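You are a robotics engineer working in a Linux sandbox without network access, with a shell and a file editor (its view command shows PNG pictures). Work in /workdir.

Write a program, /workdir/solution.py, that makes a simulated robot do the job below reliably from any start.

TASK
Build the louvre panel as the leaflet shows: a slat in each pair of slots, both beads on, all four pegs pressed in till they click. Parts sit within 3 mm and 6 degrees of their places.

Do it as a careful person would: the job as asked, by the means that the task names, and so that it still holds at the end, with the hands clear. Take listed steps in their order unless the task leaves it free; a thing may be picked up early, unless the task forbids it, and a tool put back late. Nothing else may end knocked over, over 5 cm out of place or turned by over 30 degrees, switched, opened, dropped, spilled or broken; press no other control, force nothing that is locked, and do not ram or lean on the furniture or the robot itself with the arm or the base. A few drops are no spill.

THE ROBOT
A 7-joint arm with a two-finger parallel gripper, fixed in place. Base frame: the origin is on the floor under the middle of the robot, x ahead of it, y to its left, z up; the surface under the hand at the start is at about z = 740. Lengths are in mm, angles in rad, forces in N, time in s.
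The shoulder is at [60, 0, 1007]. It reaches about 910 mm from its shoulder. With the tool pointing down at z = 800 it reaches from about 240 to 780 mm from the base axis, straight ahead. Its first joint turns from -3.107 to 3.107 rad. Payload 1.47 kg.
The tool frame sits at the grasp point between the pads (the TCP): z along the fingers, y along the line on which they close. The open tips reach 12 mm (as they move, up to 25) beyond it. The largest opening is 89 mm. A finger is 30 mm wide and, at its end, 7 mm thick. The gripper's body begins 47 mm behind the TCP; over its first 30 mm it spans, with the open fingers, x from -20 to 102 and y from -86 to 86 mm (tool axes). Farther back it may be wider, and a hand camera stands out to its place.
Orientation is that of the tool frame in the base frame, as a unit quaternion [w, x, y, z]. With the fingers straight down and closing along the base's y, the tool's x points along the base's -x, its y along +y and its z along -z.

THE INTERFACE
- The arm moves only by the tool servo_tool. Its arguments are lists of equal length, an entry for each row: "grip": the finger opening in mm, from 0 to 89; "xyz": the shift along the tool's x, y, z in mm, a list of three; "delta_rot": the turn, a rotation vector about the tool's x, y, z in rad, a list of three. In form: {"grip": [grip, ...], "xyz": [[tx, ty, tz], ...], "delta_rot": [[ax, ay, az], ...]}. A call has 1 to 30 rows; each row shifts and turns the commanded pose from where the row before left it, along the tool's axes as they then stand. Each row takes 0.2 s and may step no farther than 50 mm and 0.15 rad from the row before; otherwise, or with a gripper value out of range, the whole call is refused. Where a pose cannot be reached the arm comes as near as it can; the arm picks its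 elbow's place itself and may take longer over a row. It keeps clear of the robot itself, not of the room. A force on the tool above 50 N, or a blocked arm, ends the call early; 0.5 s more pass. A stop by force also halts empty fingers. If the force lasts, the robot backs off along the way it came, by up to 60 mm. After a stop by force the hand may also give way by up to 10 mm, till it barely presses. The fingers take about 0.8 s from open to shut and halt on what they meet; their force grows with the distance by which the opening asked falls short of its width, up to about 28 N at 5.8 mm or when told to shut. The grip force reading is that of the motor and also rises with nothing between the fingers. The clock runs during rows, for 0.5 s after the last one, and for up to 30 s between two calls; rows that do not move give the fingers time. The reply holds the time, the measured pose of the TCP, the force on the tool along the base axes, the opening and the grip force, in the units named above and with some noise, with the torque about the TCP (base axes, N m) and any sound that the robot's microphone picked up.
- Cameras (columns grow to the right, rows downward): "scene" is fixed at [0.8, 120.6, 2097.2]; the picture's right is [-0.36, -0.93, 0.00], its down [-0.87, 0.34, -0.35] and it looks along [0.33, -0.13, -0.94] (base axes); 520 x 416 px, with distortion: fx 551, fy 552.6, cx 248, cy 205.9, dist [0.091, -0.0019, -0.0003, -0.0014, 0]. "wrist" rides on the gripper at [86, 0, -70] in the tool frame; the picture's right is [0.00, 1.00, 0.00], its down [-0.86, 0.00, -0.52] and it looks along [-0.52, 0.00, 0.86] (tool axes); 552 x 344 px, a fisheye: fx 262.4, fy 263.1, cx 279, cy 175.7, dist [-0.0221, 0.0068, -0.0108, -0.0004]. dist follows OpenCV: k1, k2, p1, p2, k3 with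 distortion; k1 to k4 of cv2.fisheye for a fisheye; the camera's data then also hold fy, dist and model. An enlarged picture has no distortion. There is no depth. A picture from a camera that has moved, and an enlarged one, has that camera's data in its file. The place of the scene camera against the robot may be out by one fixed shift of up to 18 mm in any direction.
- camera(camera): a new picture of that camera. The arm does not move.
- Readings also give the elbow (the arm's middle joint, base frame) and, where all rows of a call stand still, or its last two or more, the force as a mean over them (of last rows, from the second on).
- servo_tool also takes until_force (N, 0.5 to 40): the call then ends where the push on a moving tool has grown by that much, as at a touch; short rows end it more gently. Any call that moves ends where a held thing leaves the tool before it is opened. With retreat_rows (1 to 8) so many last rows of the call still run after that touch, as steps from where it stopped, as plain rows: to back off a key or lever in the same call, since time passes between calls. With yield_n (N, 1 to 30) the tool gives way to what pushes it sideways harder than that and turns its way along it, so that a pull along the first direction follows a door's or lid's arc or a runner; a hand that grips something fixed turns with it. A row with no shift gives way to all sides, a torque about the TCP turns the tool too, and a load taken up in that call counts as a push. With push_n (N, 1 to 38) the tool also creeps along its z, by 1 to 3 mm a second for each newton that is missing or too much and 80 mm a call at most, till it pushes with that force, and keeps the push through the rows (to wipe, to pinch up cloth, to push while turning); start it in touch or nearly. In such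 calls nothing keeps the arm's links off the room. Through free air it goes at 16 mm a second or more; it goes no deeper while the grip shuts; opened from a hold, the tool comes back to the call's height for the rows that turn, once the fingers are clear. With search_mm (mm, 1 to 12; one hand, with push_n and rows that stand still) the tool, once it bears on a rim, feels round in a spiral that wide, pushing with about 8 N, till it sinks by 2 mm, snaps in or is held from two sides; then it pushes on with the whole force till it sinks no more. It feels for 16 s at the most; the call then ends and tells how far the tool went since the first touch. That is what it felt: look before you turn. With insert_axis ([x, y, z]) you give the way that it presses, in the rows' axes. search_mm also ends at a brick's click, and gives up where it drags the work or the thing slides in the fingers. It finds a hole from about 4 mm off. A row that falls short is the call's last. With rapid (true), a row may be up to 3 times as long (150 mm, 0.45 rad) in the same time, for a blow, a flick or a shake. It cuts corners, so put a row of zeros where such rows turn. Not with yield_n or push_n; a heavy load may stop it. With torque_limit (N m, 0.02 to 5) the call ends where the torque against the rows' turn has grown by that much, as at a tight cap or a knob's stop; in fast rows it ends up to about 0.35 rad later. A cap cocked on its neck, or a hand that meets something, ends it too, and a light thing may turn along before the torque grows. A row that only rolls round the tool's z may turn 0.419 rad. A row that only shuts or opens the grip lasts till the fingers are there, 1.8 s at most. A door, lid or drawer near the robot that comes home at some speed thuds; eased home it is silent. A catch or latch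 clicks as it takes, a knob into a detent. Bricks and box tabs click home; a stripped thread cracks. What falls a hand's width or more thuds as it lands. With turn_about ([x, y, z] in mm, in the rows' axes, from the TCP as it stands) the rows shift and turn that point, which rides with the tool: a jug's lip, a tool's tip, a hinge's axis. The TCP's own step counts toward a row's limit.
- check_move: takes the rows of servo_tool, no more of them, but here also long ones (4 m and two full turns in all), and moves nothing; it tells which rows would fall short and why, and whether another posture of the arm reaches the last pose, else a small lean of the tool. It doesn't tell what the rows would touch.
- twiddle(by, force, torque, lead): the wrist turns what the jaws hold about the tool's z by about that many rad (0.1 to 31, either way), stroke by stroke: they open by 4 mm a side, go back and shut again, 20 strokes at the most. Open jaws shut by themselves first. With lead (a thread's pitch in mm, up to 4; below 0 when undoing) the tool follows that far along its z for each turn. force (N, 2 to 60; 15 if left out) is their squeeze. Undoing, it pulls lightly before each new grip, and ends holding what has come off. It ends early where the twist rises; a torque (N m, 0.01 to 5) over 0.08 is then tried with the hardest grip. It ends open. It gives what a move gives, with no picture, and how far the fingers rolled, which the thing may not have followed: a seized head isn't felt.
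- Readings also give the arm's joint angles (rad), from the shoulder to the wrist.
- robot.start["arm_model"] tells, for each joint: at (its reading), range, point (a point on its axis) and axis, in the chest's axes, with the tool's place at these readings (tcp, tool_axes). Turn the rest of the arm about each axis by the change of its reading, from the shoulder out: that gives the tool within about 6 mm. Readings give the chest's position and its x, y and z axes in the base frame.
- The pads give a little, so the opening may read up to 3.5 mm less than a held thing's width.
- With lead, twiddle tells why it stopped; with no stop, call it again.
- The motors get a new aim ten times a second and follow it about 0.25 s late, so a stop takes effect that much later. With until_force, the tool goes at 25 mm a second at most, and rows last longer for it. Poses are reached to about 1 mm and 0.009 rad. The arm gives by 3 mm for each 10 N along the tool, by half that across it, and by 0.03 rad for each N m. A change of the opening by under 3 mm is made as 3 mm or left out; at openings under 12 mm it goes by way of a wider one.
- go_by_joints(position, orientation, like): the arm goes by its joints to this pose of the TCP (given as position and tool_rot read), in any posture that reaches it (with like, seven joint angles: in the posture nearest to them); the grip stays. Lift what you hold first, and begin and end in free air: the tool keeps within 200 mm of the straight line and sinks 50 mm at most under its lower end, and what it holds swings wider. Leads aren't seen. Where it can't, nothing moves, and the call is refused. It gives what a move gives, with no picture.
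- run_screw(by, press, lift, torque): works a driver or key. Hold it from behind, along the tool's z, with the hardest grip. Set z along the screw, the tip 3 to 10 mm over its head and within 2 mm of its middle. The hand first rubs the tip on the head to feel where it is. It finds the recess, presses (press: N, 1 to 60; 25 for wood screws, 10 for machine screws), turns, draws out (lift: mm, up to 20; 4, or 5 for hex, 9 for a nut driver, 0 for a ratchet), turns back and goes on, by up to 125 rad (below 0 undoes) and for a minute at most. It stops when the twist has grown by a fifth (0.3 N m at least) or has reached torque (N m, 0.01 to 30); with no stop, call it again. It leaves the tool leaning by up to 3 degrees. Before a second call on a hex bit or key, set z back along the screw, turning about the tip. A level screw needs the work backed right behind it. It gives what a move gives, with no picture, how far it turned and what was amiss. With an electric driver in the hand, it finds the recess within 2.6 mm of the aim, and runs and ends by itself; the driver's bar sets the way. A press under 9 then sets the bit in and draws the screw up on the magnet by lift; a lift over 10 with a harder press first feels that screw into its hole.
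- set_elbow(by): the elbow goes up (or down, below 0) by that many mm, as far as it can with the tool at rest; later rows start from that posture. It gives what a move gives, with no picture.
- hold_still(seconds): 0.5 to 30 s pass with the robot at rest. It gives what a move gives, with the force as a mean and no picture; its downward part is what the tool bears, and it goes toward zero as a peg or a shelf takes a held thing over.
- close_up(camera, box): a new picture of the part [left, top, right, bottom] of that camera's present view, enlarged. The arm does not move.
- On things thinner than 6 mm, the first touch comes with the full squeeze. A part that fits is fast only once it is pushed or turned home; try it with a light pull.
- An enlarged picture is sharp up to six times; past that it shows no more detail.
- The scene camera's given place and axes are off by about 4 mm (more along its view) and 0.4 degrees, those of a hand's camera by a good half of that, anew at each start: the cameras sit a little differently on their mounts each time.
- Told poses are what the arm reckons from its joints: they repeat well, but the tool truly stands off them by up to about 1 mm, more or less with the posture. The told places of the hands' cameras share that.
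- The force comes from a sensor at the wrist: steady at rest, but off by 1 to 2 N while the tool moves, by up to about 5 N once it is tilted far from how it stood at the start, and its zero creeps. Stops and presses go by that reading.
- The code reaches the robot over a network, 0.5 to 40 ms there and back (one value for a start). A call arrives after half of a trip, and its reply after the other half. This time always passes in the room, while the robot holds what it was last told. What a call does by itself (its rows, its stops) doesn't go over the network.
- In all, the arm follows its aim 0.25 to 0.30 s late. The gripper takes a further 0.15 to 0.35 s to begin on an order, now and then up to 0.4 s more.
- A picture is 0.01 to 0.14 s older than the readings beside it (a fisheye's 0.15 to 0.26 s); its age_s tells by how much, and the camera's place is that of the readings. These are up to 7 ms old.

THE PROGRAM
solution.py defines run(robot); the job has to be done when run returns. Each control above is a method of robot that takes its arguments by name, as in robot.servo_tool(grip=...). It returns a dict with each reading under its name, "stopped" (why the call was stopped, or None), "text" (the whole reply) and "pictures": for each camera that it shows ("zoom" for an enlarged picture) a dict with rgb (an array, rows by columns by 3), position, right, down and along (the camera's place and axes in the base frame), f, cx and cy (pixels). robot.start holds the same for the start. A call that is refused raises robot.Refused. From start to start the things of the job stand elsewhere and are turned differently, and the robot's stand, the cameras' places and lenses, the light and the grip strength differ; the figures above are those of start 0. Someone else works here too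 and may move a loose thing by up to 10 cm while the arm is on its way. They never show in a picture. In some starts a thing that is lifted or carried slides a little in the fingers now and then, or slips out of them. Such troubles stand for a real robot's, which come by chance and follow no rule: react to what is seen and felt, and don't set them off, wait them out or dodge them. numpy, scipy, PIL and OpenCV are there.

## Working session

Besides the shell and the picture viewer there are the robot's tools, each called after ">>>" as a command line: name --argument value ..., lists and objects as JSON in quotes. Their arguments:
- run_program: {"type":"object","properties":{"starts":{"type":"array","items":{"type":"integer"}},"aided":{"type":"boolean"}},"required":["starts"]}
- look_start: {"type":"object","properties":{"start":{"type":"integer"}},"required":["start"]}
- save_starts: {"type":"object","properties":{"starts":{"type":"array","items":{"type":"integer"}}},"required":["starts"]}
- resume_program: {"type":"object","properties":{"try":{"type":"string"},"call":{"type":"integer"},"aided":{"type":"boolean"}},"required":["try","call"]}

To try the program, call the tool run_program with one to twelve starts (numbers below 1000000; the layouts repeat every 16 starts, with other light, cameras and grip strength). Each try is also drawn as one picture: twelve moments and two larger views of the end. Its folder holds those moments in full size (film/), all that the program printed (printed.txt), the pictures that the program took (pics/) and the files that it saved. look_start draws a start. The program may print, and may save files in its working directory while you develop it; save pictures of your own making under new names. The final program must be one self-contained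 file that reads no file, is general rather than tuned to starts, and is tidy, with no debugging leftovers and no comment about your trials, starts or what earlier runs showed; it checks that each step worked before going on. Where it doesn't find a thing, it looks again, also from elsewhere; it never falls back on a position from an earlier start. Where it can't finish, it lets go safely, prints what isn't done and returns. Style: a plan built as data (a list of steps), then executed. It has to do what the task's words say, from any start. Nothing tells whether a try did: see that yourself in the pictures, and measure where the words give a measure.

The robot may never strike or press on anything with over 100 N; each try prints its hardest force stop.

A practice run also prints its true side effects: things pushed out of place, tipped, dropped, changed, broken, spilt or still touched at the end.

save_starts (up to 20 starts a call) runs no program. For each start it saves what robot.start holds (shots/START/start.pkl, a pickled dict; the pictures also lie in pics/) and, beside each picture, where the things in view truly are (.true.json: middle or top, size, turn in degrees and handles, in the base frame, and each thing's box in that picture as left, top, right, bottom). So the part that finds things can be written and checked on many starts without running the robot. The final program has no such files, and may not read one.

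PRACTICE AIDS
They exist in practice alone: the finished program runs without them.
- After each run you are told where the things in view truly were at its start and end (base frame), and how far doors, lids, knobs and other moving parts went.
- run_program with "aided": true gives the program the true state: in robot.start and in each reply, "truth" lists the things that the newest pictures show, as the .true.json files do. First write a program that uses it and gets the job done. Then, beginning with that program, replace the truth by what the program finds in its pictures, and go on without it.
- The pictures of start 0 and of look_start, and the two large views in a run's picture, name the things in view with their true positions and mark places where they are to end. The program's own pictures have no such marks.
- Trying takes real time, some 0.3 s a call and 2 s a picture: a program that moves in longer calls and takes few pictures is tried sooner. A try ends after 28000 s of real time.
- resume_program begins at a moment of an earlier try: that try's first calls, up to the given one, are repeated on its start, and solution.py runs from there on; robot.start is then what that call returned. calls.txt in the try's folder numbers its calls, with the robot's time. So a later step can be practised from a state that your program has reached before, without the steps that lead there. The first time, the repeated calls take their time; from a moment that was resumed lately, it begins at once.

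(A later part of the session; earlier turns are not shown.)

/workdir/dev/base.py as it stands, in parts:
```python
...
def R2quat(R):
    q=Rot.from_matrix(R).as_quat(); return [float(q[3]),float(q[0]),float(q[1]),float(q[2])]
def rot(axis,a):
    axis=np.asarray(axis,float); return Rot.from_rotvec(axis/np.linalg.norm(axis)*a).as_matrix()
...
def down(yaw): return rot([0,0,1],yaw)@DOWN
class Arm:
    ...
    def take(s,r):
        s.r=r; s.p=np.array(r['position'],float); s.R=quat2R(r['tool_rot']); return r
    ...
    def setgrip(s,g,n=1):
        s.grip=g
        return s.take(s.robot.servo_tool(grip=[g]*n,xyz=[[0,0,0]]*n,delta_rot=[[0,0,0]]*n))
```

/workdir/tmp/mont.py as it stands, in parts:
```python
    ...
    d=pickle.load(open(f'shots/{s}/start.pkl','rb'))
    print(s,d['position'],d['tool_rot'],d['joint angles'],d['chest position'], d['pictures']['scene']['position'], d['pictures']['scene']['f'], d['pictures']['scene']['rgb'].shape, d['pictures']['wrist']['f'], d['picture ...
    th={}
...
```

View /workdir/tmp/a.png

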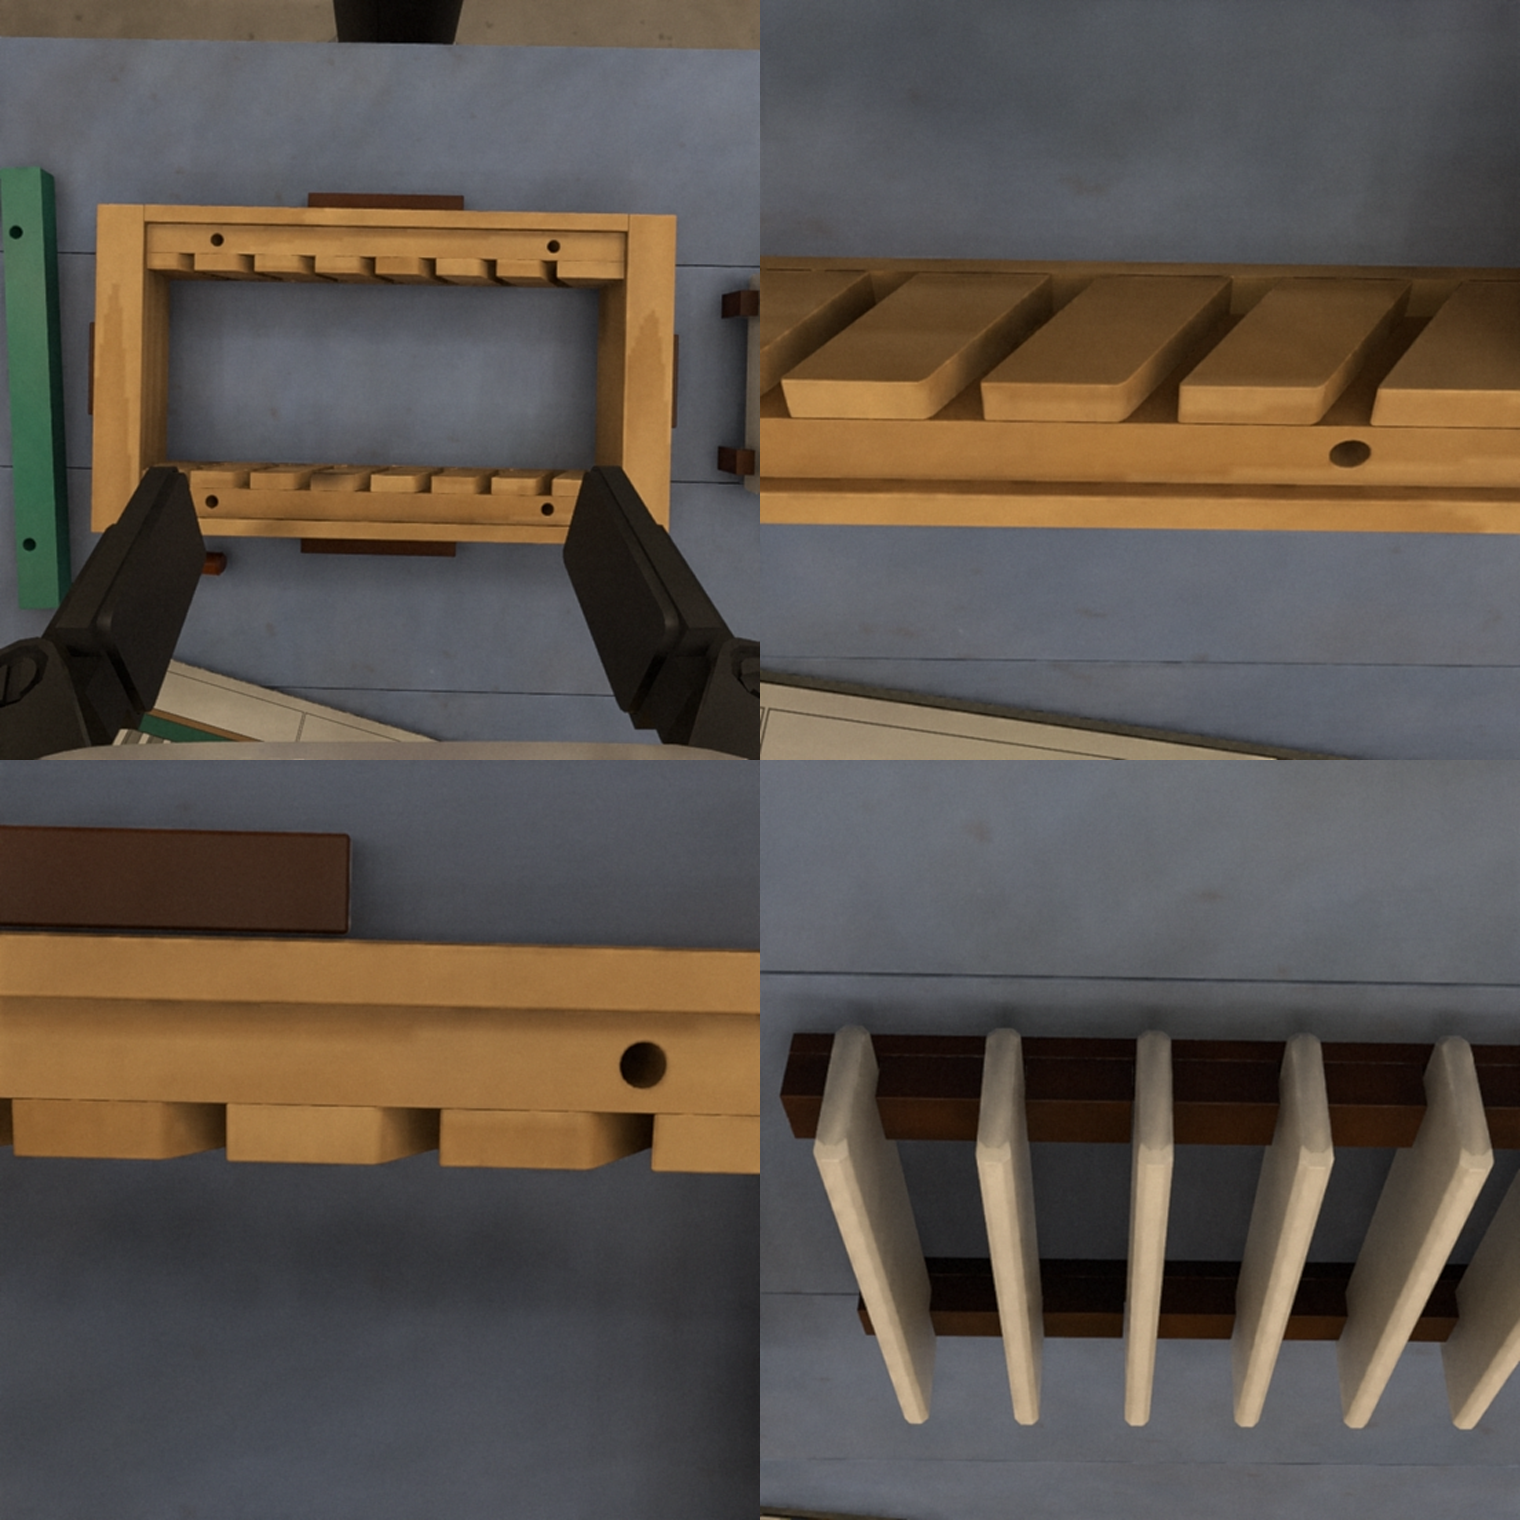

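```bash
cd /workdir && cat > dev/tools.py <<'E'
import numpy as np, cv2, pickle
np.set_printoptions(precision=2, suppress=True, linewidth=160)
def project(pic,P):
    P=np.asarray(P,float); d=P-pic['position']
    x=d@pic['right']; y=d@pic['down']; z=d@pic['along']
    m=pic.get('model')
    if m=='fisheye':
        r=np.hypot(x,y)+1e-9; t=np.arctan2(r,z); k=pic['dist']
        td=t*(1+k[0]*t**2+k[1]*t**4+k[2]*t**6+k[3]*t**8); a=x/r*td; b=y/r*td
    else:
        a=x/z; b=y/z
        if m=='radial':
            k1,k2,p1,p2,k3=pic['dist']; r2=a*a+b*b; g=1+k1*r2+k2*r2**2+k3*r2**3
            a,b=a*g+2*p1*a*b+p2*(r2+2*a*a), b*g+p1*(r2+2*b*b)+2*p2*a*b
    return np.stack([pic['f']*a+pic['cx'],pic.get('fy',pic['f'])*b+pic['cy']],-1)
def ray(pic,uv):
    uv=np.asarray(uv,float)
    a=(uv[...,0]-pic['cx'])/pic['f']; b=(uv[...,1]-pic['cy'])/pic['f']
    d=a[...,None]*pic['right']+b[...,None]*pic['down']+pic['along']
    return d/np.linalg.norm(d,axis=-1,keepdims=True)
def hit(pic,uv,z):
    d=ray(pic,uv); return pic['position']+d*((z-pic['position'][2])/d[...,2])[...,None]
def rect(pic,O,e1,e2,r1,r2,s,grid=10):
    a=np.arange(r1[0],r1[1],1/s); b=np.arange(r2[1],r2[0],-1/s)
    A,B=np.meshgrid(a,b)
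    P=np.asarray(O,float)+A[...,None]*np.asarray(e1,float)+B[...,None]*np.asarray(e2,float)
    uv=project(pic,P).astype(np.float32)
    im=cv2.remap(pic['rgb'][:,:,::-1].copy(),uv[...,0],uv[...,1],cv2.INTER_CUBIC)
    if grid:
        ov=im.copy()
        for x in range(int(np.ceil(r1[0]/grid))*grid,int(r1[1]),grid):
            X=int(round((x-r1[0])*s)); cv2.line(ov,(X,0),(X,im.shape[0]),(255,255,255),1)
        for y in range(int(np.ceil(r2[0]/grid))*grid,int(r2[1]),grid):
            Y=int(round((r2[1]-y)*s)); cv2.line(ov,(0,Y),(im.shape[1],Y),(255,255,255),1)
        im=cv2.addWeighted(im,0.75,ov,0.25,0)
        for x in range(int(np.ceil(r1[0]/grid))*grid,int(r1[1]),grid):
            cv2.putText(im,str(x),(int((x-r1[0])*s)+2,12),0,0.4,(0,255,255),1)
        for y in range(int(np.ceil(r2[0]/grid))*grid,int(r2[1]),grid):
            cv2.putText(im,str(y),(2,int((r2[1]-y)*s)-2),0,0.4,(0,255,255),1)
    return im
def tri(obs):
    A=np.zeros((3,3)); b=np.zeros(3)
    for pic,uv in obs:
        d=ray(pic,uv); M=np.eye(3)-np.outer(d,d); A+=M; b+=M@pic['position']
    return np.linalg.solve(A,b)
E
cat > tmp/m1.py <<'E'
import sys; sys.path.insert(0,'dev')
from tools import *
L=pickle.load(open('runs/004_start8/ex1.pkl','rb'))
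d={n:p for n,p,*_ in L}
for n,p,t,P,R in L[:8]:
    print(n,R.T@(p['position']-P),repr(p['position']),[float(x) for x in p['right']],R.T@p['along'],p['f'],p['cx'],p['cy'])
def holes(pic):
    g=pic['rgb'][...,0].astype(np.float32)
    bg=cv2.medianBlur(pic['rgb'][...,0].copy(),61).astype(np.float32)
    m=(g<0.55*bg).astype(np.uint8)
    n,lab,st,c=cv2.connectedComponentsWithStats(m)
    return [(c[i],st[i]) for i in range(1,n) if st[i,4]>30 and st[i,4]>0.7*st[i,2]*st[i,3] and 0.5<st[i,2]/st[i,3]<2]
for n in ['top','obl1','obl2','obl3','obl4']:
    for c,s in holes(d[n]): print(n,c,s,hit(d[n],c,775))
E
python3 tmp/m1.py
```

```text
top_full [ 85.8   -0.18 -71.56] array([ 498.1,  -21.8, 1071. ]) [0.0014, 1.0, -0.0045] [-0.52 -0.    0.86] 262.4 279.0 175.7
top [ 85.53  -0.28 -71.49] array([ 498.3,  -21.9, 1070.8]) [0.0018, 1.0, -0.0044] [-0.52 -0.    0.86] 365.6 273.4 275.2
obl1_full [ 85.82   0.1  -71.19] array([406.7,  36.8, 921.9]) [0.004, 1.0, -0.0038] [-0.52 -0.    0.86] 262.4 279.0 175.7
obl1 [ 85.89   0.   -71.31] array([406.6,  36.7, 922. ]) [0.004, 1.0, -0.0035] [-0.52 -0.    0.86] 862.8 272.1 278.3
obl2_full [ 85.82  -0.   -71.6 ] array([406. , -83.3, 922. ]) [-0.004, 1.0, -0.0004] [-0.52 -0.    0.86] 262.4 279.0 175.7
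obl2 [ 85.82  -0.1  -71.6 ] array([406. , -83.4, 922. ]) [-0.0038, 1.0, -0.0005] [-0.52 -0.    0.86] 862.8 272.1 278.3
obl3_full [ 85.67   0.16 -71.55] array([398.4,  37. , 968.8]) [0.0011, 1.0, -0.0048] [-0.52 -0.    0.86] 262.4 279.0 175.7
obl3 [ 85.67   0.26 -71.55] array([398.4,  37.1, 968.8]) [0.0009, 1.0, -0.0047] [-0.52 -0.    0.86] 862.8 272.1 278.3
top [ 11.06 168.11] [  7 164   9  10  71] [ 411.16 -235.94  775.  ]
top [157.33 173.75] [153 170   9   9  61] [ 416.1  -117.08  775.  ]
top [401.6  178.75] [398 175   8   9  60] [420.73  80.49 775.  ]
top [153.65 363.76] [150 360   8   9  54] [ 570.04 -120.38  775.  ]
top [397.  369.5] [393 366   9   8  58] [574.82  76.53 775.  ]
top [ 21. 395.] [ 17 391   9   9  69] [ 595.32 -228.26  775.  ]
obl1 [428.26 328.88] [414 320  29  19 417] [572.85  75.56 775.  ]
obl2 [104.75 325.18] [ 90 316  30  19 436] [ 571.04 -125.64  775.  ]
obl3 [466.57 221.21] [450 205  34  33 889] [418.95  79.95 775.  ]
obl4 [194.37 208.8 ] [178 192  34  34 905] [ 415.64 -119.58  775.  ]
```

```bash
cd /workdir && cat >> dev/base.py <<'E'
class Kin:
    def __init__(s,start):
        m=start['arm_model']; C=np.array(start['chest position'],float)
        s.at=np.array(m['at']); s.lo,s.hi=np.array(m['range']).T
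        s.pt=np.array(m['point'])+C; s.ax=np.array(m['axis']); s.ax/=np.linalg.norm(s.ax,axis=1,keepdims=True)
        s.tcp=np.array(m['tcp'])+C; s.R0=Rot.from_matrix(np.array(m['tool_axes']).T).as_matrix()
    def fk(s,q):
        R=np.eye(3); t=np.zeros(3); pts=[]; axs=[]
        Rs=Rot.from_rotvec(s.ax*(np.asarray(q)-s.at)[:,None]).as_matrix()
        for i in range(7):
            pts.append(R@s.pt[i]+t); axs.append(R@s.ax[i])
            t=t+R@(s.pt[i]-Rs[i]@s.pt[i]); R=R@Rs[i]
        return R@s.tcp+t,R@s.R0,np.array(pts),np.array(axs)
    def ik(s,p,R):
        p=np.asarray(p,float); w=p-R[:,2]*250
        b=np.arctan2(w[1],w[0]-60)
        q=np.array([b,0,0,1.9,0,1.24,0.])
        _,R1,_,_=s.fk(q); D=R1.T@R; q[6]=np.arctan2(D[1,0]-D[0,1],D[0,0]+D[1,1])
        for it in range(60):
            P,Rr,pts,axs=s.fk(q)
            e=np.r_[(p-P)/300,Rot.from_matrix(R@Rr.T).as_rotvec()]
            if np.linalg.norm(e)<1e-4: break
            J=np.vstack([np.cross(axs,P-pts).T/300,axs.T]); J[:,2]=0
            dq=J.T@np.linalg.solve(J@J.T+1e-3*np.eye(6),e); q+=dq*min(1,0.4/np.abs(dq).max())
        q[6]=(q[6]+np.pi)%(2*np.pi)-np.pi
        return q,np.linalg.norm(e)
E
cat > tmp/k.py <<'E'
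import sys; sys.path.insert(0,'dev')
from base import *
for st in (0,8):
    d=pickle.load(open(f'shots/{st}/start.pkl','rb')); K=Kin(d)
    for x in K.fk(np.zeros(7)): print(x)
for p in ([300,0,800],[500,0,800],[700,0,800],[780,0,800],[820,0,770],[868,99,770],[500,0,1000]):
    print(p,K.ik(p,down(np.pi)))
print(K.fk(K.ik([500,0,800],down(np.pi))[0])[2])
for t in (-60,-45,-30,30,45,60):
  for x in (260,300,400,500,600,700,800,870):
    R=rot([0,1,0],-np.radians(t))@down(np.pi); q,e=K.ik([x,0,770],R); print(t,x,R[:,2],q,round(e,3))
E
python3 tmp/k.py
```

```text
[ -40.9    -0.1  1889.27]
[[-1.  0. -0.]
 [-0. -1.  0.]
 [-0.  0.  1.]]
[[  60.1     0.   1007.  ]
 [  60.1     0.   1007.  ]
 [  60.06    0.03 1299.99]
 [ 112.57    0.01 1300.03]
 [  35.08    0.03 1642.51]
 [  35.08    0.03 1642.51]
 [ -40.94   -0.05 1739.47]]
[[ 0.  0.  1.]
 [ 0.  1.  0.]
 [-0.  0.  1.]
 [-0.  1. -0.]
 [-0.  0.  1.]
 [-0.  1. -0.]
 [-0.  0.  1.]]
[ -41.03    0.06 1889.38]
[[-1. -0.  0.]
 [ 0. -1.  0.]
 [ 0.  0.  1.]]
[[  60.      0.   1007.1 ]
 [  60.      0.   1007.1 ]
 [  59.99    0.   1300.06]
 [ 112.46    0.   1300.07]
 [  34.97    0.   1642.59]
 [  34.97    0.   1642.59]
 [ -41.05   -0.02 1739.58]]
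[[ 0.  0.  1.]
 [-0.  1.  0.]
 [ 0. -0.  1.]
 [-0.  1.  0.]
 [ 0. -0.  1.]
 [ 0.  1.  0.]
 [ 0.  0.  1.]]
[300, 0, 800] (array([-0.  , -0.48,  0.  ,  3.04, -0.  ,  0.58, -0.  ]), np.float64(2.709844379722334e-06))
[500, 0, 800] (array([-0.  ,  0.19,  0.  ,  2.35, -0.  ,  0.6 ,  0.  ]), np.float64(1.8960730955115129e-06))
[700, 0, 800] (array([-0.  ,  0.76,  0.  ,  1.43, -0.  ,  0.95,  0.  ]), np.float64(1.7976840680260562e-05))
[780, 0, 800] (array([-0.  ,  1.22,  0.  ,  0.61, -0.  ,  1.31, -0.  ]), np.float64(6.276447518636073e-05))
[820, 0, 770] (array([-0.  ,  1.31,  0.  ,  0.52, -0.  ,  1.29, -0.  ]), np.float64(0.1267175261404494))
[868, 99, 770] (array([ 0.12,  1.34,  0.  ,  0.47, -0.  ,  1.29,  0.12]), np.float64(0.29342175513144475))
[500, 0, 1000] (array([-0.  , -0.12,  0.  ,  2.08, -0.  ,  1.18, -0.  ]), np.float64(3.2670863350362776e-05))
[[  60.      0.   1007.1 ]
 [  60.      0.   1007.1 ]
 [ 114.55   -0.   1294.93]
 [ 166.11   -0.01 1285.17]
 [ 423.98   -0.04 1046.78]
 [ 423.98   -0.04 1046.78]
 [ 500.01   -0.07  949.8 ]]
-60 260 [-0.87  0.   -0.5 ] [-0.    0.45  0.    2.3  -0.    1.43 -0.  ] 0.0
-60 300 [-0.87  0.   -0.5 ] [-0.    0.54  0.    2.15 -0.    1.51 -0.  ] 0.0
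-60 400 [-0.87  0.   -0.5 ] [-0.    0.77  0.    1.7  -0.    1.72 -0.  ] 0.0
-60 500 [-0.87  0.   -0.5 ] [-0.    1.13  0.    1.03 -0.    2.03 -0.  ] 0.0
-60 600 [-0.87  0.   -0.5 ] [-0.    1.43  0.    0.43 -0.    2.29 -0.  ] 0.235
-60 700 [-0.87  0.   -0.5 ] [-0.    1.45  0.    0.37 -0.    2.26 -0.  ] 0.527
-60 800 [-0.87  0.   -0.5 ] [-0.    1.46  0.    0.35 -0.    2.25 -0.  ] 0.839
-60 870 [-0.87  0.   -0.5 ] [-0.    1.45  0.    0.33 -0.    2.23  0.  ] 1.048
-45 260 [-0.71  0.   -0.71] [-0.    0.22  0.    2.52 -0.    1.19 -0.  ] 0.0
-45 300 [-0.71  0.   -0.71] [-0.    0.31  0.    2.37 -0.    1.25 -0.  ] 0.0
-45 400 [-0.71  0.   -0.71] [-0.    0.55  0.    1.97 -0.    1.41 -0.  ] 0.0
-45 500 [-0.71  0.   -0.71] [-0.    0.83  0.    1.46 -0.    1.64 -0.  ] 0.0
-45 600 [-0.71  0.   -0.71] [-0.    1.35  0.    0.5  -0.    2.07 -0.  ] 0.055
-45 700 [-0.71  0.   -0.71] [-0.    1.38  0.    0.41 -0.    2.02 -0.  ] 0.332
-45 800 [-0.71  0.   -0.71] [-0.    1.4   0.    0.37 -0.    1.99  0.  ] 0.627
-45 870 [-0.71  0.   -0.71] [-0.    1.41  0.    0.36 -0.    1.99  0.  ] 0.849
-30 260 [-0.5   0.   -0.87] [-0.   -0.03  0.    2.74 -0.    0.95 -0.  ] 0.0
-30 300 [-0.5   0.   -0.87] [-0.    0.08  0.    2.6  -0.    0.98 -0.  ] 0.0
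-30 400 [-0.5   0.   -0.87] [-0.    0.33  0.    2.23 -0.    1.1  -0.  ] 0.0
-30 500 [-0.5   0.   -0.87] [-0.    0.6   0.    1.8  -0.    1.27 -0.  ] 0.0
-30 600 [-0.5   0.   -0.87] [-0.    0.93  0.    1.2  -0.    1.53 -0.  ] 0.0
-30 700 [-0.5   0.   -0.87] [-0.    1.33  0.    0.47 -0.    1.84 -0.  ] 0.171
-30 800 [-0.5   0.   -0.87] [-0.    1.36  0.    0.41 -0.    1.74  0.  ] 0.421
-30 870 [-0.5   0.   -0.87] [-0.    1.38  0.    0.39 -0.    1.67  0.  ] 0.608
30 260 [ 0.5   0.   -0.87] [-0.   -0.94  0.    3.64  0.   -0.08 -0.  ] 0.0
30 300 [ 0.5   0.   -0.87] [-0.    0.06  0.    3.36 -0.   -0.8  -0.  ] 0.0
30 400 [ 0.5   0.   -0.87] [-0.    0.12  0.    3.06 -0.   -0.57 -0.  ] 0.0
30 500 [ 0.5   0.   -0.87] [-0.    0.27  0.    2.74  0.   -0.39 -0.  ] 0.0
30 600 [ 0.5   0.   -0.87] [-0.    0.45  0.    2.39  0.   -0.22 -0.  ] 0.0
30 700 [ 0.5   0.   -0.87] [-0.    0.65  0.    1.99 -0.   -0.02  0.  ] 0.0
30 800 [ 0.5   0.   -0.87] [-0.    0.91  0.    1.5  -0.    0.22  0.  ] 0.0
30 870 [ 0.5   0.   -0.87] [-0.    1.19  0.    0.96 -0.    0.47  0.  ] 0.0
45 260 [ 0.71  0.   -0.71] [ 0.   -1.22  0.    3.87  0.   -0.3  -0.  ] 0.0
45 300 [ 0.71  0.   -0.71] [-0.    0.99  0.    3.22 -0.   -1.85 -0.  ] 0.0
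45 400 [ 0.71  0.   -0.71] [-0.    0.54  0.    3.07 -0.   -1.25 -0.  ] 0.0
45 500 [ 0.71  0.   -0.71] [-0.    0.49  0.    2.8  -0.   -0.93 -0.  ] 0.0
45 600 [ 0.71  0.   -0.71] [-0.    0.57  0.    2.48  0.   -0.69 -0.  ] 0.0
45 700 [ 0.71  0.   -0.71] [-0.    0.72  0.    2.11  0.   -0.47 -0.  ] 0.0
45 800 [ 0.71  0.   -0.71] [-0.    0.93  0.    1.66  0.   -0.23 -0.  ] 0.0
45 870 [ 0.71  0.   -0.71] [-0.    1.14  0.    1.24 -0.   -0.02  0.  ] 0.0
60 260 [ 0.87  0.   -0.5 ] [ 3.14  0.21  0.    3.55 -0.    0.42 -3.14] 0.0
60 300 [ 0.87  0.   -0.5 ] [-0.    1.44  0.    3.   -0.   -2.35 -0.  ] 0.0
60 400 [ 0.87  0.   -0.5 ] [-0.    0.98  0.    2.94 -0.   -1.82 -0.  ] 0.0
60 500 [ 0.87  0.   -0.5 ] [-0.    0.8   0.    2.73 -0.   -1.44 -0.  ] 0.0
60 600 [ 0.87  0.   -0.5 ] [-0.    0.79  0.    2.45 -0.   -1.15 -0.  ] 0.0
60 700 [ 0.87  0.   -0.5 ] [-0.    0.88  0.    2.11  0.   -0.89 -0.  ] 0.0
60 800 [ 0.87  0.   -0.5 ] [-0.    1.04  0.    1.69  0.   -0.63 -0.  ] 0.0
60 870 [ 0.87  0.   -0.5 ] [-0.    1.22  0.    1.29  0.   -0.41 -0.  ] 0.0
```

```bash
cd /workdir && cat > dev/ex2.py <<'E'
def project(pic,P):
    d=np.asarray(P,float)-pic['position']
    a=d@pic['right']/(d@pic['along']); b=d@pic['down']/(d@pic['along']); g=1+pic['dist'][0]*(a*a+b*b)
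    return pic['f']*a*g+pic['cx'],pic['f']*b*g+pic['cy']
def run(robot):
    a=Arm(robot); K=Kin(robot.start); log=[]
    def shot(name,box=None,cam='wrist'):
        r=robot.camera(camera=cam) if box is None else robot.close_up(camera=cam,box=[int(b) for b in box])
        pic=list(r['pictures'].values())[0]
        log.append((name,pic,r.get('truth'),a.p.copy(),a.R.copy(),a.r['width']))
    def jgo(p,R):
        q,e=K.ik(p,R)
        r=a.take(robot.go_by_joints(position=[float(x) for x in p],orientation=R2quat(R),like=q.tolist()))
        print('jgo',q,round(e,4),r['joint angles'],a.p-p,r['time_s'],r['stopped'])
    def go(p,R=None,**kw):
        if R is None: R=a.R
        r=a.go(p,R,**kw); print('go',np.array(p),'err',a.p-p,Rot.from_matrix(a.R@R.T).as_rotvec()*1000,r['joint angles'],K.ik(p,R)[0],r['time_s'])
    def still():
        p=a.p.copy(); a.take(robot.hold_still(seconds=0.5)); print(' still',a.p-p,a.r['wrist_force'])
    jgo([450,0,1030],down(np.pi))
    sc=robot.start['pictures']['scene']
    T=np.array([480,-300,900.]); v=sc['position']-T; v/=np.linalg.norm(v)
    z=np.array([0,0,-1.]); z-=v*(z@v); z/=np.linalg.norm(z)
    for nm,R in (('vx',np.c_[-v,np.cross(z,-v),z]),('vy',np.c_[np.cross(v,z),v,z])):
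        if R[0,0]<-0.5: R=R@rot([0,0,1],np.pi)
        if nm=='vx': R=R@rot([0,0,1],np.pi)
        go(T+z*50,R)
        for g in ((89,26,7) if nm=='vx' else (7,)):
            a.setgrip(g); still()
            u,w=project(sc,a.p-z*50); shot(f'{nm}{g}',[u-70,w-56,u+70,w+56],'scene')
            u,w=project(sc,a.p-z*5); shot(f'{nm}{g}z',[u-35,w-28,u+35,w+28],'scene')
        u,w=project(sc,a.p-z*130); shot(f'{nm}far',[u-140,w-112,u+140,w+112],'scene')
    go([480,-32,900],down(np.pi))
    for g in (89,60,40,26,15,7,0):
        r=a.setgrip(g); still(); print(g,a.r['width'],a.r['gripper_force'],r['time_s'])
        shot(f'fing{g}',[119,86,439,286])
    shot('full')
    for g in (0,15,26,45):
        go([480,-32,785],down(np.pi),grip=g); still()
        r=a.go([480,-32,750],step=1.5,until_force=4); print('touch',g,r['text'][:400].replace('\n',' | ')); still()
    go([480,-32,900],down(np.pi),grip=89)
    def lookat(name,target,yaw,tilt,dist,box):
        R=down(yaw)@rot([0,1,0],np.radians(31.1-tilt))
        al=R@np.array([-0.517,0,0.856]); c=np.array(target)-al*dist
        go(c-R@np.array([86,0,-71]),R); still(); shot(name,box)
    F=np.array([482,-32,775.])
    for i,(yaw,tilt,dist) in enumerate([(180,0,260),(180,31,260),(130,31,260),(90,31,280),(90,0,280),(230,31,260),(270,31,280),(270,0,280)]):
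        lookat(f'f{i}',F,np.radians(yaw),tilt,dist,[139,88,419,263])
    lookat('s0',F+[-65,70,-12],np.pi,45,190,[190,120,370,232])
    lookat('s1',F+[-65,-70,-12],np.pi,45,190,[190,120,370,232])
    for i,(x,y) in enumerate([(-70,110),(70,110),(70,-110),(-70,-110)]):
        lookat(f'c{i}',F+[x,y,0],np.pi,0,190,[190,120,370,232])
    lookat('block',[440,-385,770],np.pi,0,220,[160,100,400,250])
    lookat('block2',[440,-385,770],np.pi*1.4,45,220,[160,100,400,250])
    lookat('peg',[337,-360,746],np.pi,0,190,[235,148,323,203])
    lookat('bead0',[310,-273,754],np.pi,0,190,[200,126,358,225])
    lookat('bead1',[515,-291,754],np.pi,0,190,[200,126,358,225])
    pickle.dump(log,open('ex2.pkl','wb'))
E
cat dev/base.py dev/ex2.py > solution.py
```

```text
(no output)
```

>>> run_program --starts '[9]' --aided true

```text
start 9: the program ran to its end; ended at 125 s after 118 calls; force stops 0; side effects: none; picture: runs/005_start9/film.png
truly, at the start (base frame, mm): louvre slat middle [495.0, 399.0, 763.0], turned -92.0 degrees; louvre slat middle [494.0, 367.0, 763.0], turned -92.0 degrees; louvre slat middle [493.0, 335.0, 763.0], turned -92.0 degrees; louvre slat middle [492.0, 303.0, 763.0], turned -92.0 degrees; louvre slat middle [491.0, 271.0, 763.0], turned -92.0 degrees; louvre slat middle [490.0, 239.0, 763.0], turned -92.0 degrees; louvre slat middle [489.0, 207.0, 763.0], turned -92.0 degrees; louvre bead middle [413.0, -282.0, 747.0], turned 175.0 degrees; louvre bead middle [614.0, -126.0, 747.0], turned -94.0 degrees; bead peg middle [337.0, -360.0, 746.0], turned -127.0 degrees; bead peg middle [521.0, -391.0, 746.0], turned -167.0 degrees; bead peg middle [623.0, -453.0, 746.0], turned -129.0 degrees; bead peg middle [305.0, -219.0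, 746.0], turned 171.0 degrees; louvre frame middle [482.0, -32.0, 759.0], turned -92.0 degrees; leaflet middle [804.0, -31.0, 873.0], turned -81.0 degrees
truly, at the end (base frame, mm): louvre slat middle [495.0, 399.0, 763.0], turned -92.0 degrees; louvre slat middle [494.0, 367.0, 763.0], turned -92.0 degrees; louvre slat middle [493.0, 335.0, 763.0], turned -92.0 degrees; louvre slat middle [492.0, 303.0, 763.0], turned -92.0 degrees; louvre slat middle [491.0, 271.0, 763.0], turned -92.0 degrees; louvre slat middle [490.0, 239.0, 763.0], turned -92.0 degrees; louvre slat middle [489.0, 207.0, 763.0], turned -92.0 degrees; louvre bead middle [413.0, -282.0, 747.0], turned 175.0 degrees; louvre bead middle [614.0, -126.0, 747.0], turned -94.0 degrees; bead peg middle [337.0, -360.0, 746.0], turned -127.0 degrees; bead peg middle [521.0, -391.0, 746.0], turned -167.0 degrees; bead peg middle [623.0, -453.0, 746.0], turned -129.0 degrees; bead peg middle [305.0, -219.0, 746.0], turned 171.0 degrees; louvre frame middle [482.0, -32.0, 759.0], turned -92.0 degrees; leaflet middle [804.0, -31.0, 873.0], turned -81.0 degrees
  0.41] [-1.74 -1.14  4.09] [-0.351, 0.03, -0.059, 2.093, 0.513, 1.295, -2.197] [-0.41  0.03  0.    2.09  0.51  1.29 -2.2 ] 87.9
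 still [ 0.2 -0.7 -0.2] [-0.7, -0.1, -0.4]
go [450.89  38.   849.02] err [ 0.31 -0.5  -0.72] [-2.47 -4.06 -3.73] [-0.147, 0.099, 0.236, 2.26, -0.003, 1.025, 0.096] [0.09 0.1  0.   2.26 0.02 1.03 0.07] 92.1
 still [-0.3  0.   0.9] [0.6, 0.1, -0.1]
go [ 450.89 -102.    849.02] err [-0.09  0.1  -1.02] [ 3.49  6.11 -4.46] [-0.307, 0.131, 0.08, 2.217, -0.072, 1.037, -0.18] [-0.23  0.13  0.    2.22 -0.06  1.03 -0.19] 94.4
 still [-0.5  0.1  0.5] [0.5, 0.1, 0.0]
go [375.14  78.   859.79] err [-0.54 -0.6   0.51] [ 3.85 -1.99  1.07] [0.017, -0.6, 0.499, 3.135, 0.365, 0.061, 0.15] [ 0.13 -0.56  0.    3.09 -0.77  0.1   0.88] 97.2
 still [ 0.4  0.  -0.2] [-1.6, 0.3, 0.3]
go [515.14  78.   859.79] err [-0.34 -0.2  -0.99] [-4.39  6.26  0.85] [-1.15, -0.126, 1.353, 2.688, -0.052, -0.045, 0.283] [ 0.04 -0.02  0.    2.6  -0.99  0.03  1.03] 100.3
 still [0.  0.1 0.1] [-1.5, 0.1, 0.9]
go [ 515.14 -142.    859.79] err [0.36 0.7  0.21] [-0.   -0.06  0.  ] [-0.353, 0.021, 0.131, 2.525, 1.054, 0.127, -1.243] [-0.22  0.02  0.    2.52  1.06  0.13 -1.25] 103.9
 still [0.1 0.1 0.1] [-1.7, 0.3, 0.4]
go [ 375.14 -142.    859.79] err [ 0.46 -0.6  -0.29] [ 8.24 -3.91  0.22] [-0.433, -0.436, 0.056, 2.944, 1.094, 0.25, -1.396] [-0.37 -0.44  0.    2.96  1.03  0.22 -1.34] 107.0
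 still [0. 0. 0.] [-1.2, -0.2, 0.5]
go [ 403.15 -385.    884.79] err [-1.35  1.4   0.11] [-1.71 -3.91 -8.78] [-0.658, 0.115, -0.302, 2.267, 0.894, 0.616, -1.655] [-0.95  0.12  0.    2.26  0.84  0.6  -1.62] 110.7
 still [-0.1 -0.1 -0.1] [-1.7, 0.3, 0.5]
go [ 457.03 -332.59  877.22] err [-1.03 -0.71 -0.02] [-3.86  2.99  4.76] [-0.37, 0.225, -0.264, 2.073, -0.248, 0.791, -1.716] [-0.62  0.22  0.    2.07 -0.32  0.81 -1.66] 115.2
 still [0.  0.1 0. ] [0.4, 0.1, 0.4]
go [ 300.14 -360.    830.79] err [-0.34 -0.3   0.41] [-1.93 -3.91 -0.54] [-0.73, 0.047, -0.398, 2.499, 1.028, 0.6, -1.997] [-1.13  0.04  0.    2.5   1.    0.59 -1.98] 119.1
 still [0.2 0.  0. ] [-1.5, 0.3, 0.3]
go [ 273.14 -273.    838.79] err [ 0.96  0.8  -0.39] [-3.85  4.33 -1.07] [-0.78, -0.286, -0.288, 2.827, 0.92, 0.489, -1.873] [-1.07 -0.27  0.    2.81  1.02  0.56 -1.95] 121.3
 still [-0.7 -0.6  0.2] [-1.6, 0.2, 0.3]
go [ 478.14 -291.    838.79] err [ 1.06 -0.6   0.41] [ 2.46  2.4  -1.39] [-0.513, 0.18, -0.122, 2.34, 1.112, 0.37, -1.634] [-0.63  0.18  0.    2.35  1.09  0.35 -1.63] 124.0
 still [-0.8  0.1  0.3] [-1.9, 0.2, 0.3]
```

```bash
cd /workdir && head -52 runs/005_start9/printed.txt | cut -c1-330; python3 -c "
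import cv2,pickle,numpy as np
L=pickle.load(open('runs/005_start9/ex2.pkl','rb'))
import sys; sys.path.insert(0,'dev')
from tools import *
d={n:(p,P,R) for n,p,t,P,R,w in L}
ims=[]
for n,ax,r1,r2,s,g in [('vx7',1,(-100,100),(-40,160),2.6,20),('vx89',1,(-100,100),(-40,160),2.6,20),('vyfar',0,(-180,220),(-40,360),1.3,40),('vx7z',1,(-50,50),(-35,65),5.2,10),('vx26z',1,(-50,50),(-35,65),5.2,10),('vy7z',0,(-50,50),(-35,65),5.2,10)]:
    p,P,R=d[n]; ims.append(cv2.resize(rect(p,P,R[:,ax],-R[:,2],r1,r2,s,g),(520,520)))
cv2.imwrite('tmp/a.png',np.vstack([np.hstack(ims[0:3]),np.hstack(ims[3:6])]))
"
```

```text
jgo [ 0.   -0.3   0.    2.16  0.    1.28  0.  ] 0.0 [0.002, -0.295, -0.002, 2.162, -0.002, 1.279, 0.0] [-0.1  0.4 -0.3] 3.3 None
go [ 460.64 -336.15  871.39] err [ 0.26 -0.55  0.51] [ 0.85 -3.74 -6.07] [-0.394, 0.433, 0.049, 1.946, -1.049, 1.244, 2.342] [-0.35  0.43  0.    1.95 -1.04  1.23  2.33] 7.0
 still [0.1 0.1 0. ] [2.0, -0.5, -0.2]
 still [0. 0. 0.] [1.9, -0.5, -0.3]
 still [0. 0. 0.] [2.0, -0.7, -0.2]
go [ 460.64 -336.15  871.39] err [0.56 0.15 0.01] [0.45 4.28 6.19] [-0.503, 0.438, 0.176, 1.95, -1.098, 1.279, 0.784] [-0.35  0.43  0.    1.95 -1.04  1.23  0.76] 16.8
 still [0. 0. 0.] [2.4, -0.5, -0.1]
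go [480 -32 900] err [ 1.6 -0.1  0.2] [-4.  2. -4.] [-0.459, -0.075, 0.38, 2.321, 0.03, 0.89, -0.094] [-0.08 -0.07  0.    2.33  0.    0.89 -0.08] 20.8
 still [0. 0. 0.] [0.1, 0.2, 0.6]
89 88.3 0.0 22.5
 still [0. 0. 0.] [0.1, 0.2, 0.5]
60 59.7 0.0 24.9
 still [0. 0. 0.] [0.1, 0.2, 0.6]
40 39.7 0.1 27.0
 still [0. 0. 0.] [0.0, 0.2, 0.6]
26 25.7 0.1 29.2
 still [0. 0. 0.] [0.1, 0.1, 0.5]
15 14.3 0.0 31.3
 still [0. 0. 0.] [0.1, 0.2, 0.5]
7 7.3 0.0 33.4
 still [0. 0. 0.] [0.1, 0.2, 0.5]
0 0.0 21.4 35.6
go [480 -32 785] err [ 0.3  0.4 -0.4] [-2.  4. -4.] [-0.433, 0.19, 0.349, 2.423, -0.127, 0.546, 0.023] [-0.08  0.18  0.    2.43  0.    0.54 -0.08] 37.7
 still [-0.1 -0.2  0.3] [0.1, -0.1, 0.3]
STOP stopped in row 16: the force on the tool changed by as much as was asked; the commanded pose now lies on the row's line, as far along as the tool got
touch 0 time_s: 42.5 | position: [480.5, -31.3, 764.2] | tool_rot: [0.001, 1.0, -0.002, 0.0] | wrist_force: [0.3, 0.2, 0.8] | moment: [-0.01, 0.05, 0.0] | width: 0.0 | gripper_force: 21.0 | joint angles: [-0.468, 0.255, 0.374, 2.424, -0.201, 0.489, 0.077] | elbow: [176.8, -37.1, 1277.9] | joints allow a turn about the tool's z o
 still [ 0.  -0.1  0. ] [0.4, 0.1, 0.5]
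go [480 -32 785] err [-0.4 -0.3 -0.2] [-2.  0.  6.] [-0.485, 0.192, 0.398, 2.426, -0.147, 0.543, 0.028] [-0.08  0.18  0.    2.43  0.    0.54 -0.08] 44.7
 still [-0.1  0.1 -0.1] [0.3, -0.1, 0.1]
STOP stopped in row 16: the force on the tool changed by as much as was asked; the commanded pose now lies on the row's line, as far along as the tool got
touch 15 time_s: 49.5 | position: [480.0, -32.1, 764.9] | tool_rot: [0.001, 1.0, 0.003, 0.0] | wrist_force: [-0.1, 0.2, 0.7] | moment: [-0.04, 0.0, 0.0] | width: 14.9 | gripper_force: 0.1 | joint angles: [-0.466, 0.251, 0.372, 2.426, -0.195, 0.49, 0.065] | elbow: [176.0, -37.1, 1278.9] | joints allow a turn about the tool's z of
 still [0. 0. 0.] [-0.1, 0.2, 0.5]
go [480 -32 785] err [-0.6 -0.1 -0.3] [ 6. -0. -4.] [-0.487, 0.192, 0.398, 2.426, -0.129, 0.543, 0.017] [-0.08  0.18  0.    2.43  0.    0.54 -0.08] 51.7
 still [0. 0. 0.] [0.0, 0.1, -0.1]
STOP stopped in row 16: the force on the tool changed by as much as was asked; the commanded pose now lies on the row's line, as far along as the tool got
touch 26 time_s: 56.5 | position: [479.5, -31.8, 765.1] | tool_rot: [-0.003, 1.0, -0.002, 0.0] | wrist_force: [-0.1, 0.0, 0.2] | moment: [0.0, -0.01, 0.0] | width: 25.9 | gripper_force: 0.1 | joint angles: [-0.469, 0.25, 0.372, 2.428, -0.178, 0.489, 0.054] | elbow: [175.9, -37.2, 1279.1] | joints allow a turn about the tool's z 
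 still [ 0.  -0.1  0. ] [-0.1, -0.1, -0.1]
go [480 -32 785] err [ 0.1 -0.4 -0.2] [-2. -2.  6.] [-0.475, 0.192, 0.387, 2.426, -0.145, 0.541, 0.026] [-0.08  0.18  0.    2.43  0.    0.54 -0.08] 58.8
 still [ 0.   0.1 -0.1] [0.1, -0.3, 0.0]
STOP stopped in row 18: the force on the tool changed by as much as was asked; the commanded pose now lies on the row's line, as far along as the tool got
touch 45 time_s: 63.9 | position: [480.0, -32.4, 763.2] | tool_rot: [0.001, 1.0, 0.003, 0.0] | wrist_force: [-0.1, 0.3, 0.9] | moment: [-0.04, 0.01, 0.0] | width: 44.8 | gripper_force: 0.1 | joint angles: [-0.456, 0.255, 0.36, 2.426, -0.195, 0.483, 0.063] | elbow: [177.0, -37.0, 1277.9] | joints allow a turn about the tool's z o
 still [0.  0.  0.1] [-0.2, 0.2, 0.5]
go [480 -32 900] err [-0.6  0.9  0.3] [ 0.  4. -4.] [-0.48, -0.08, 0.401, 2.327, 0.04, 0.892, -0.101] [-0.08 -0.07  0.    2.33  0.    0.89 -0.08] 66.2
go [445.17 -32.   929.79] err [ 0.33 -1.    0.51] [-1.93 -3.91 -0.54] [-0.251, -0.543, 0.223, 2.864, 0.463, 0.286, -0.436] [-0.08 -0.54  0.    2.88  0.16  0.26 -0.22] 67.5
 still [ 0.2  0.1 -0.4] [-1.5, 0.1, 0.6]
go [530.16 -32.   926.64] err [ 0.24 -0.1   0.16] [ 4.   -4.25 -2.  ] [-0.487, 0.049, 0.422, 2.11, -0.021, 0.981, -0.052] [-0.07  0.05  0.    2.11  0.    0.99 -0.07] 69.8
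 still [-0.4  0.3 -0.9] [-0.1, -0.5, 0.2]
go [512.95 -68.89 926.64] err [-0.05 -0.41  0.56] [ 2.3  -1.53  1.71] [-0.503, 0.003, 0.351, 2.159, 0.0, 0.976, 0.719] [-0.15  0.01  0.    2.15 -0.    0.98  0.72] 72.8
 still [0.2 0.3 0. ] [0.2, -0.2, 0.1]
go [482.   -90.47 943.78] err [-0.1   0.17  0.62] [-2.5   1.41 -5.66] [-0.534, -0.105, 0.318, 2.22, 0.031, 1.023, 1.34] [-0.21 -0.1   0.    2.22 -0.    1.02  1.36] 75.5
 still [0.4 0.1 0. ] [0.2, 0.2, -0.1]
go [482.     4.81 949.79] err [-0.3  -0.71 -0.49] [-4.09 -0.76 -2.72] [-0.379, -0.051, 0.641, 2.19, -0.534, 1.201, 2.082] [ 0.27 -0.04  0.    2.19 -0.56  1.22  2.1 ] 77.9
```

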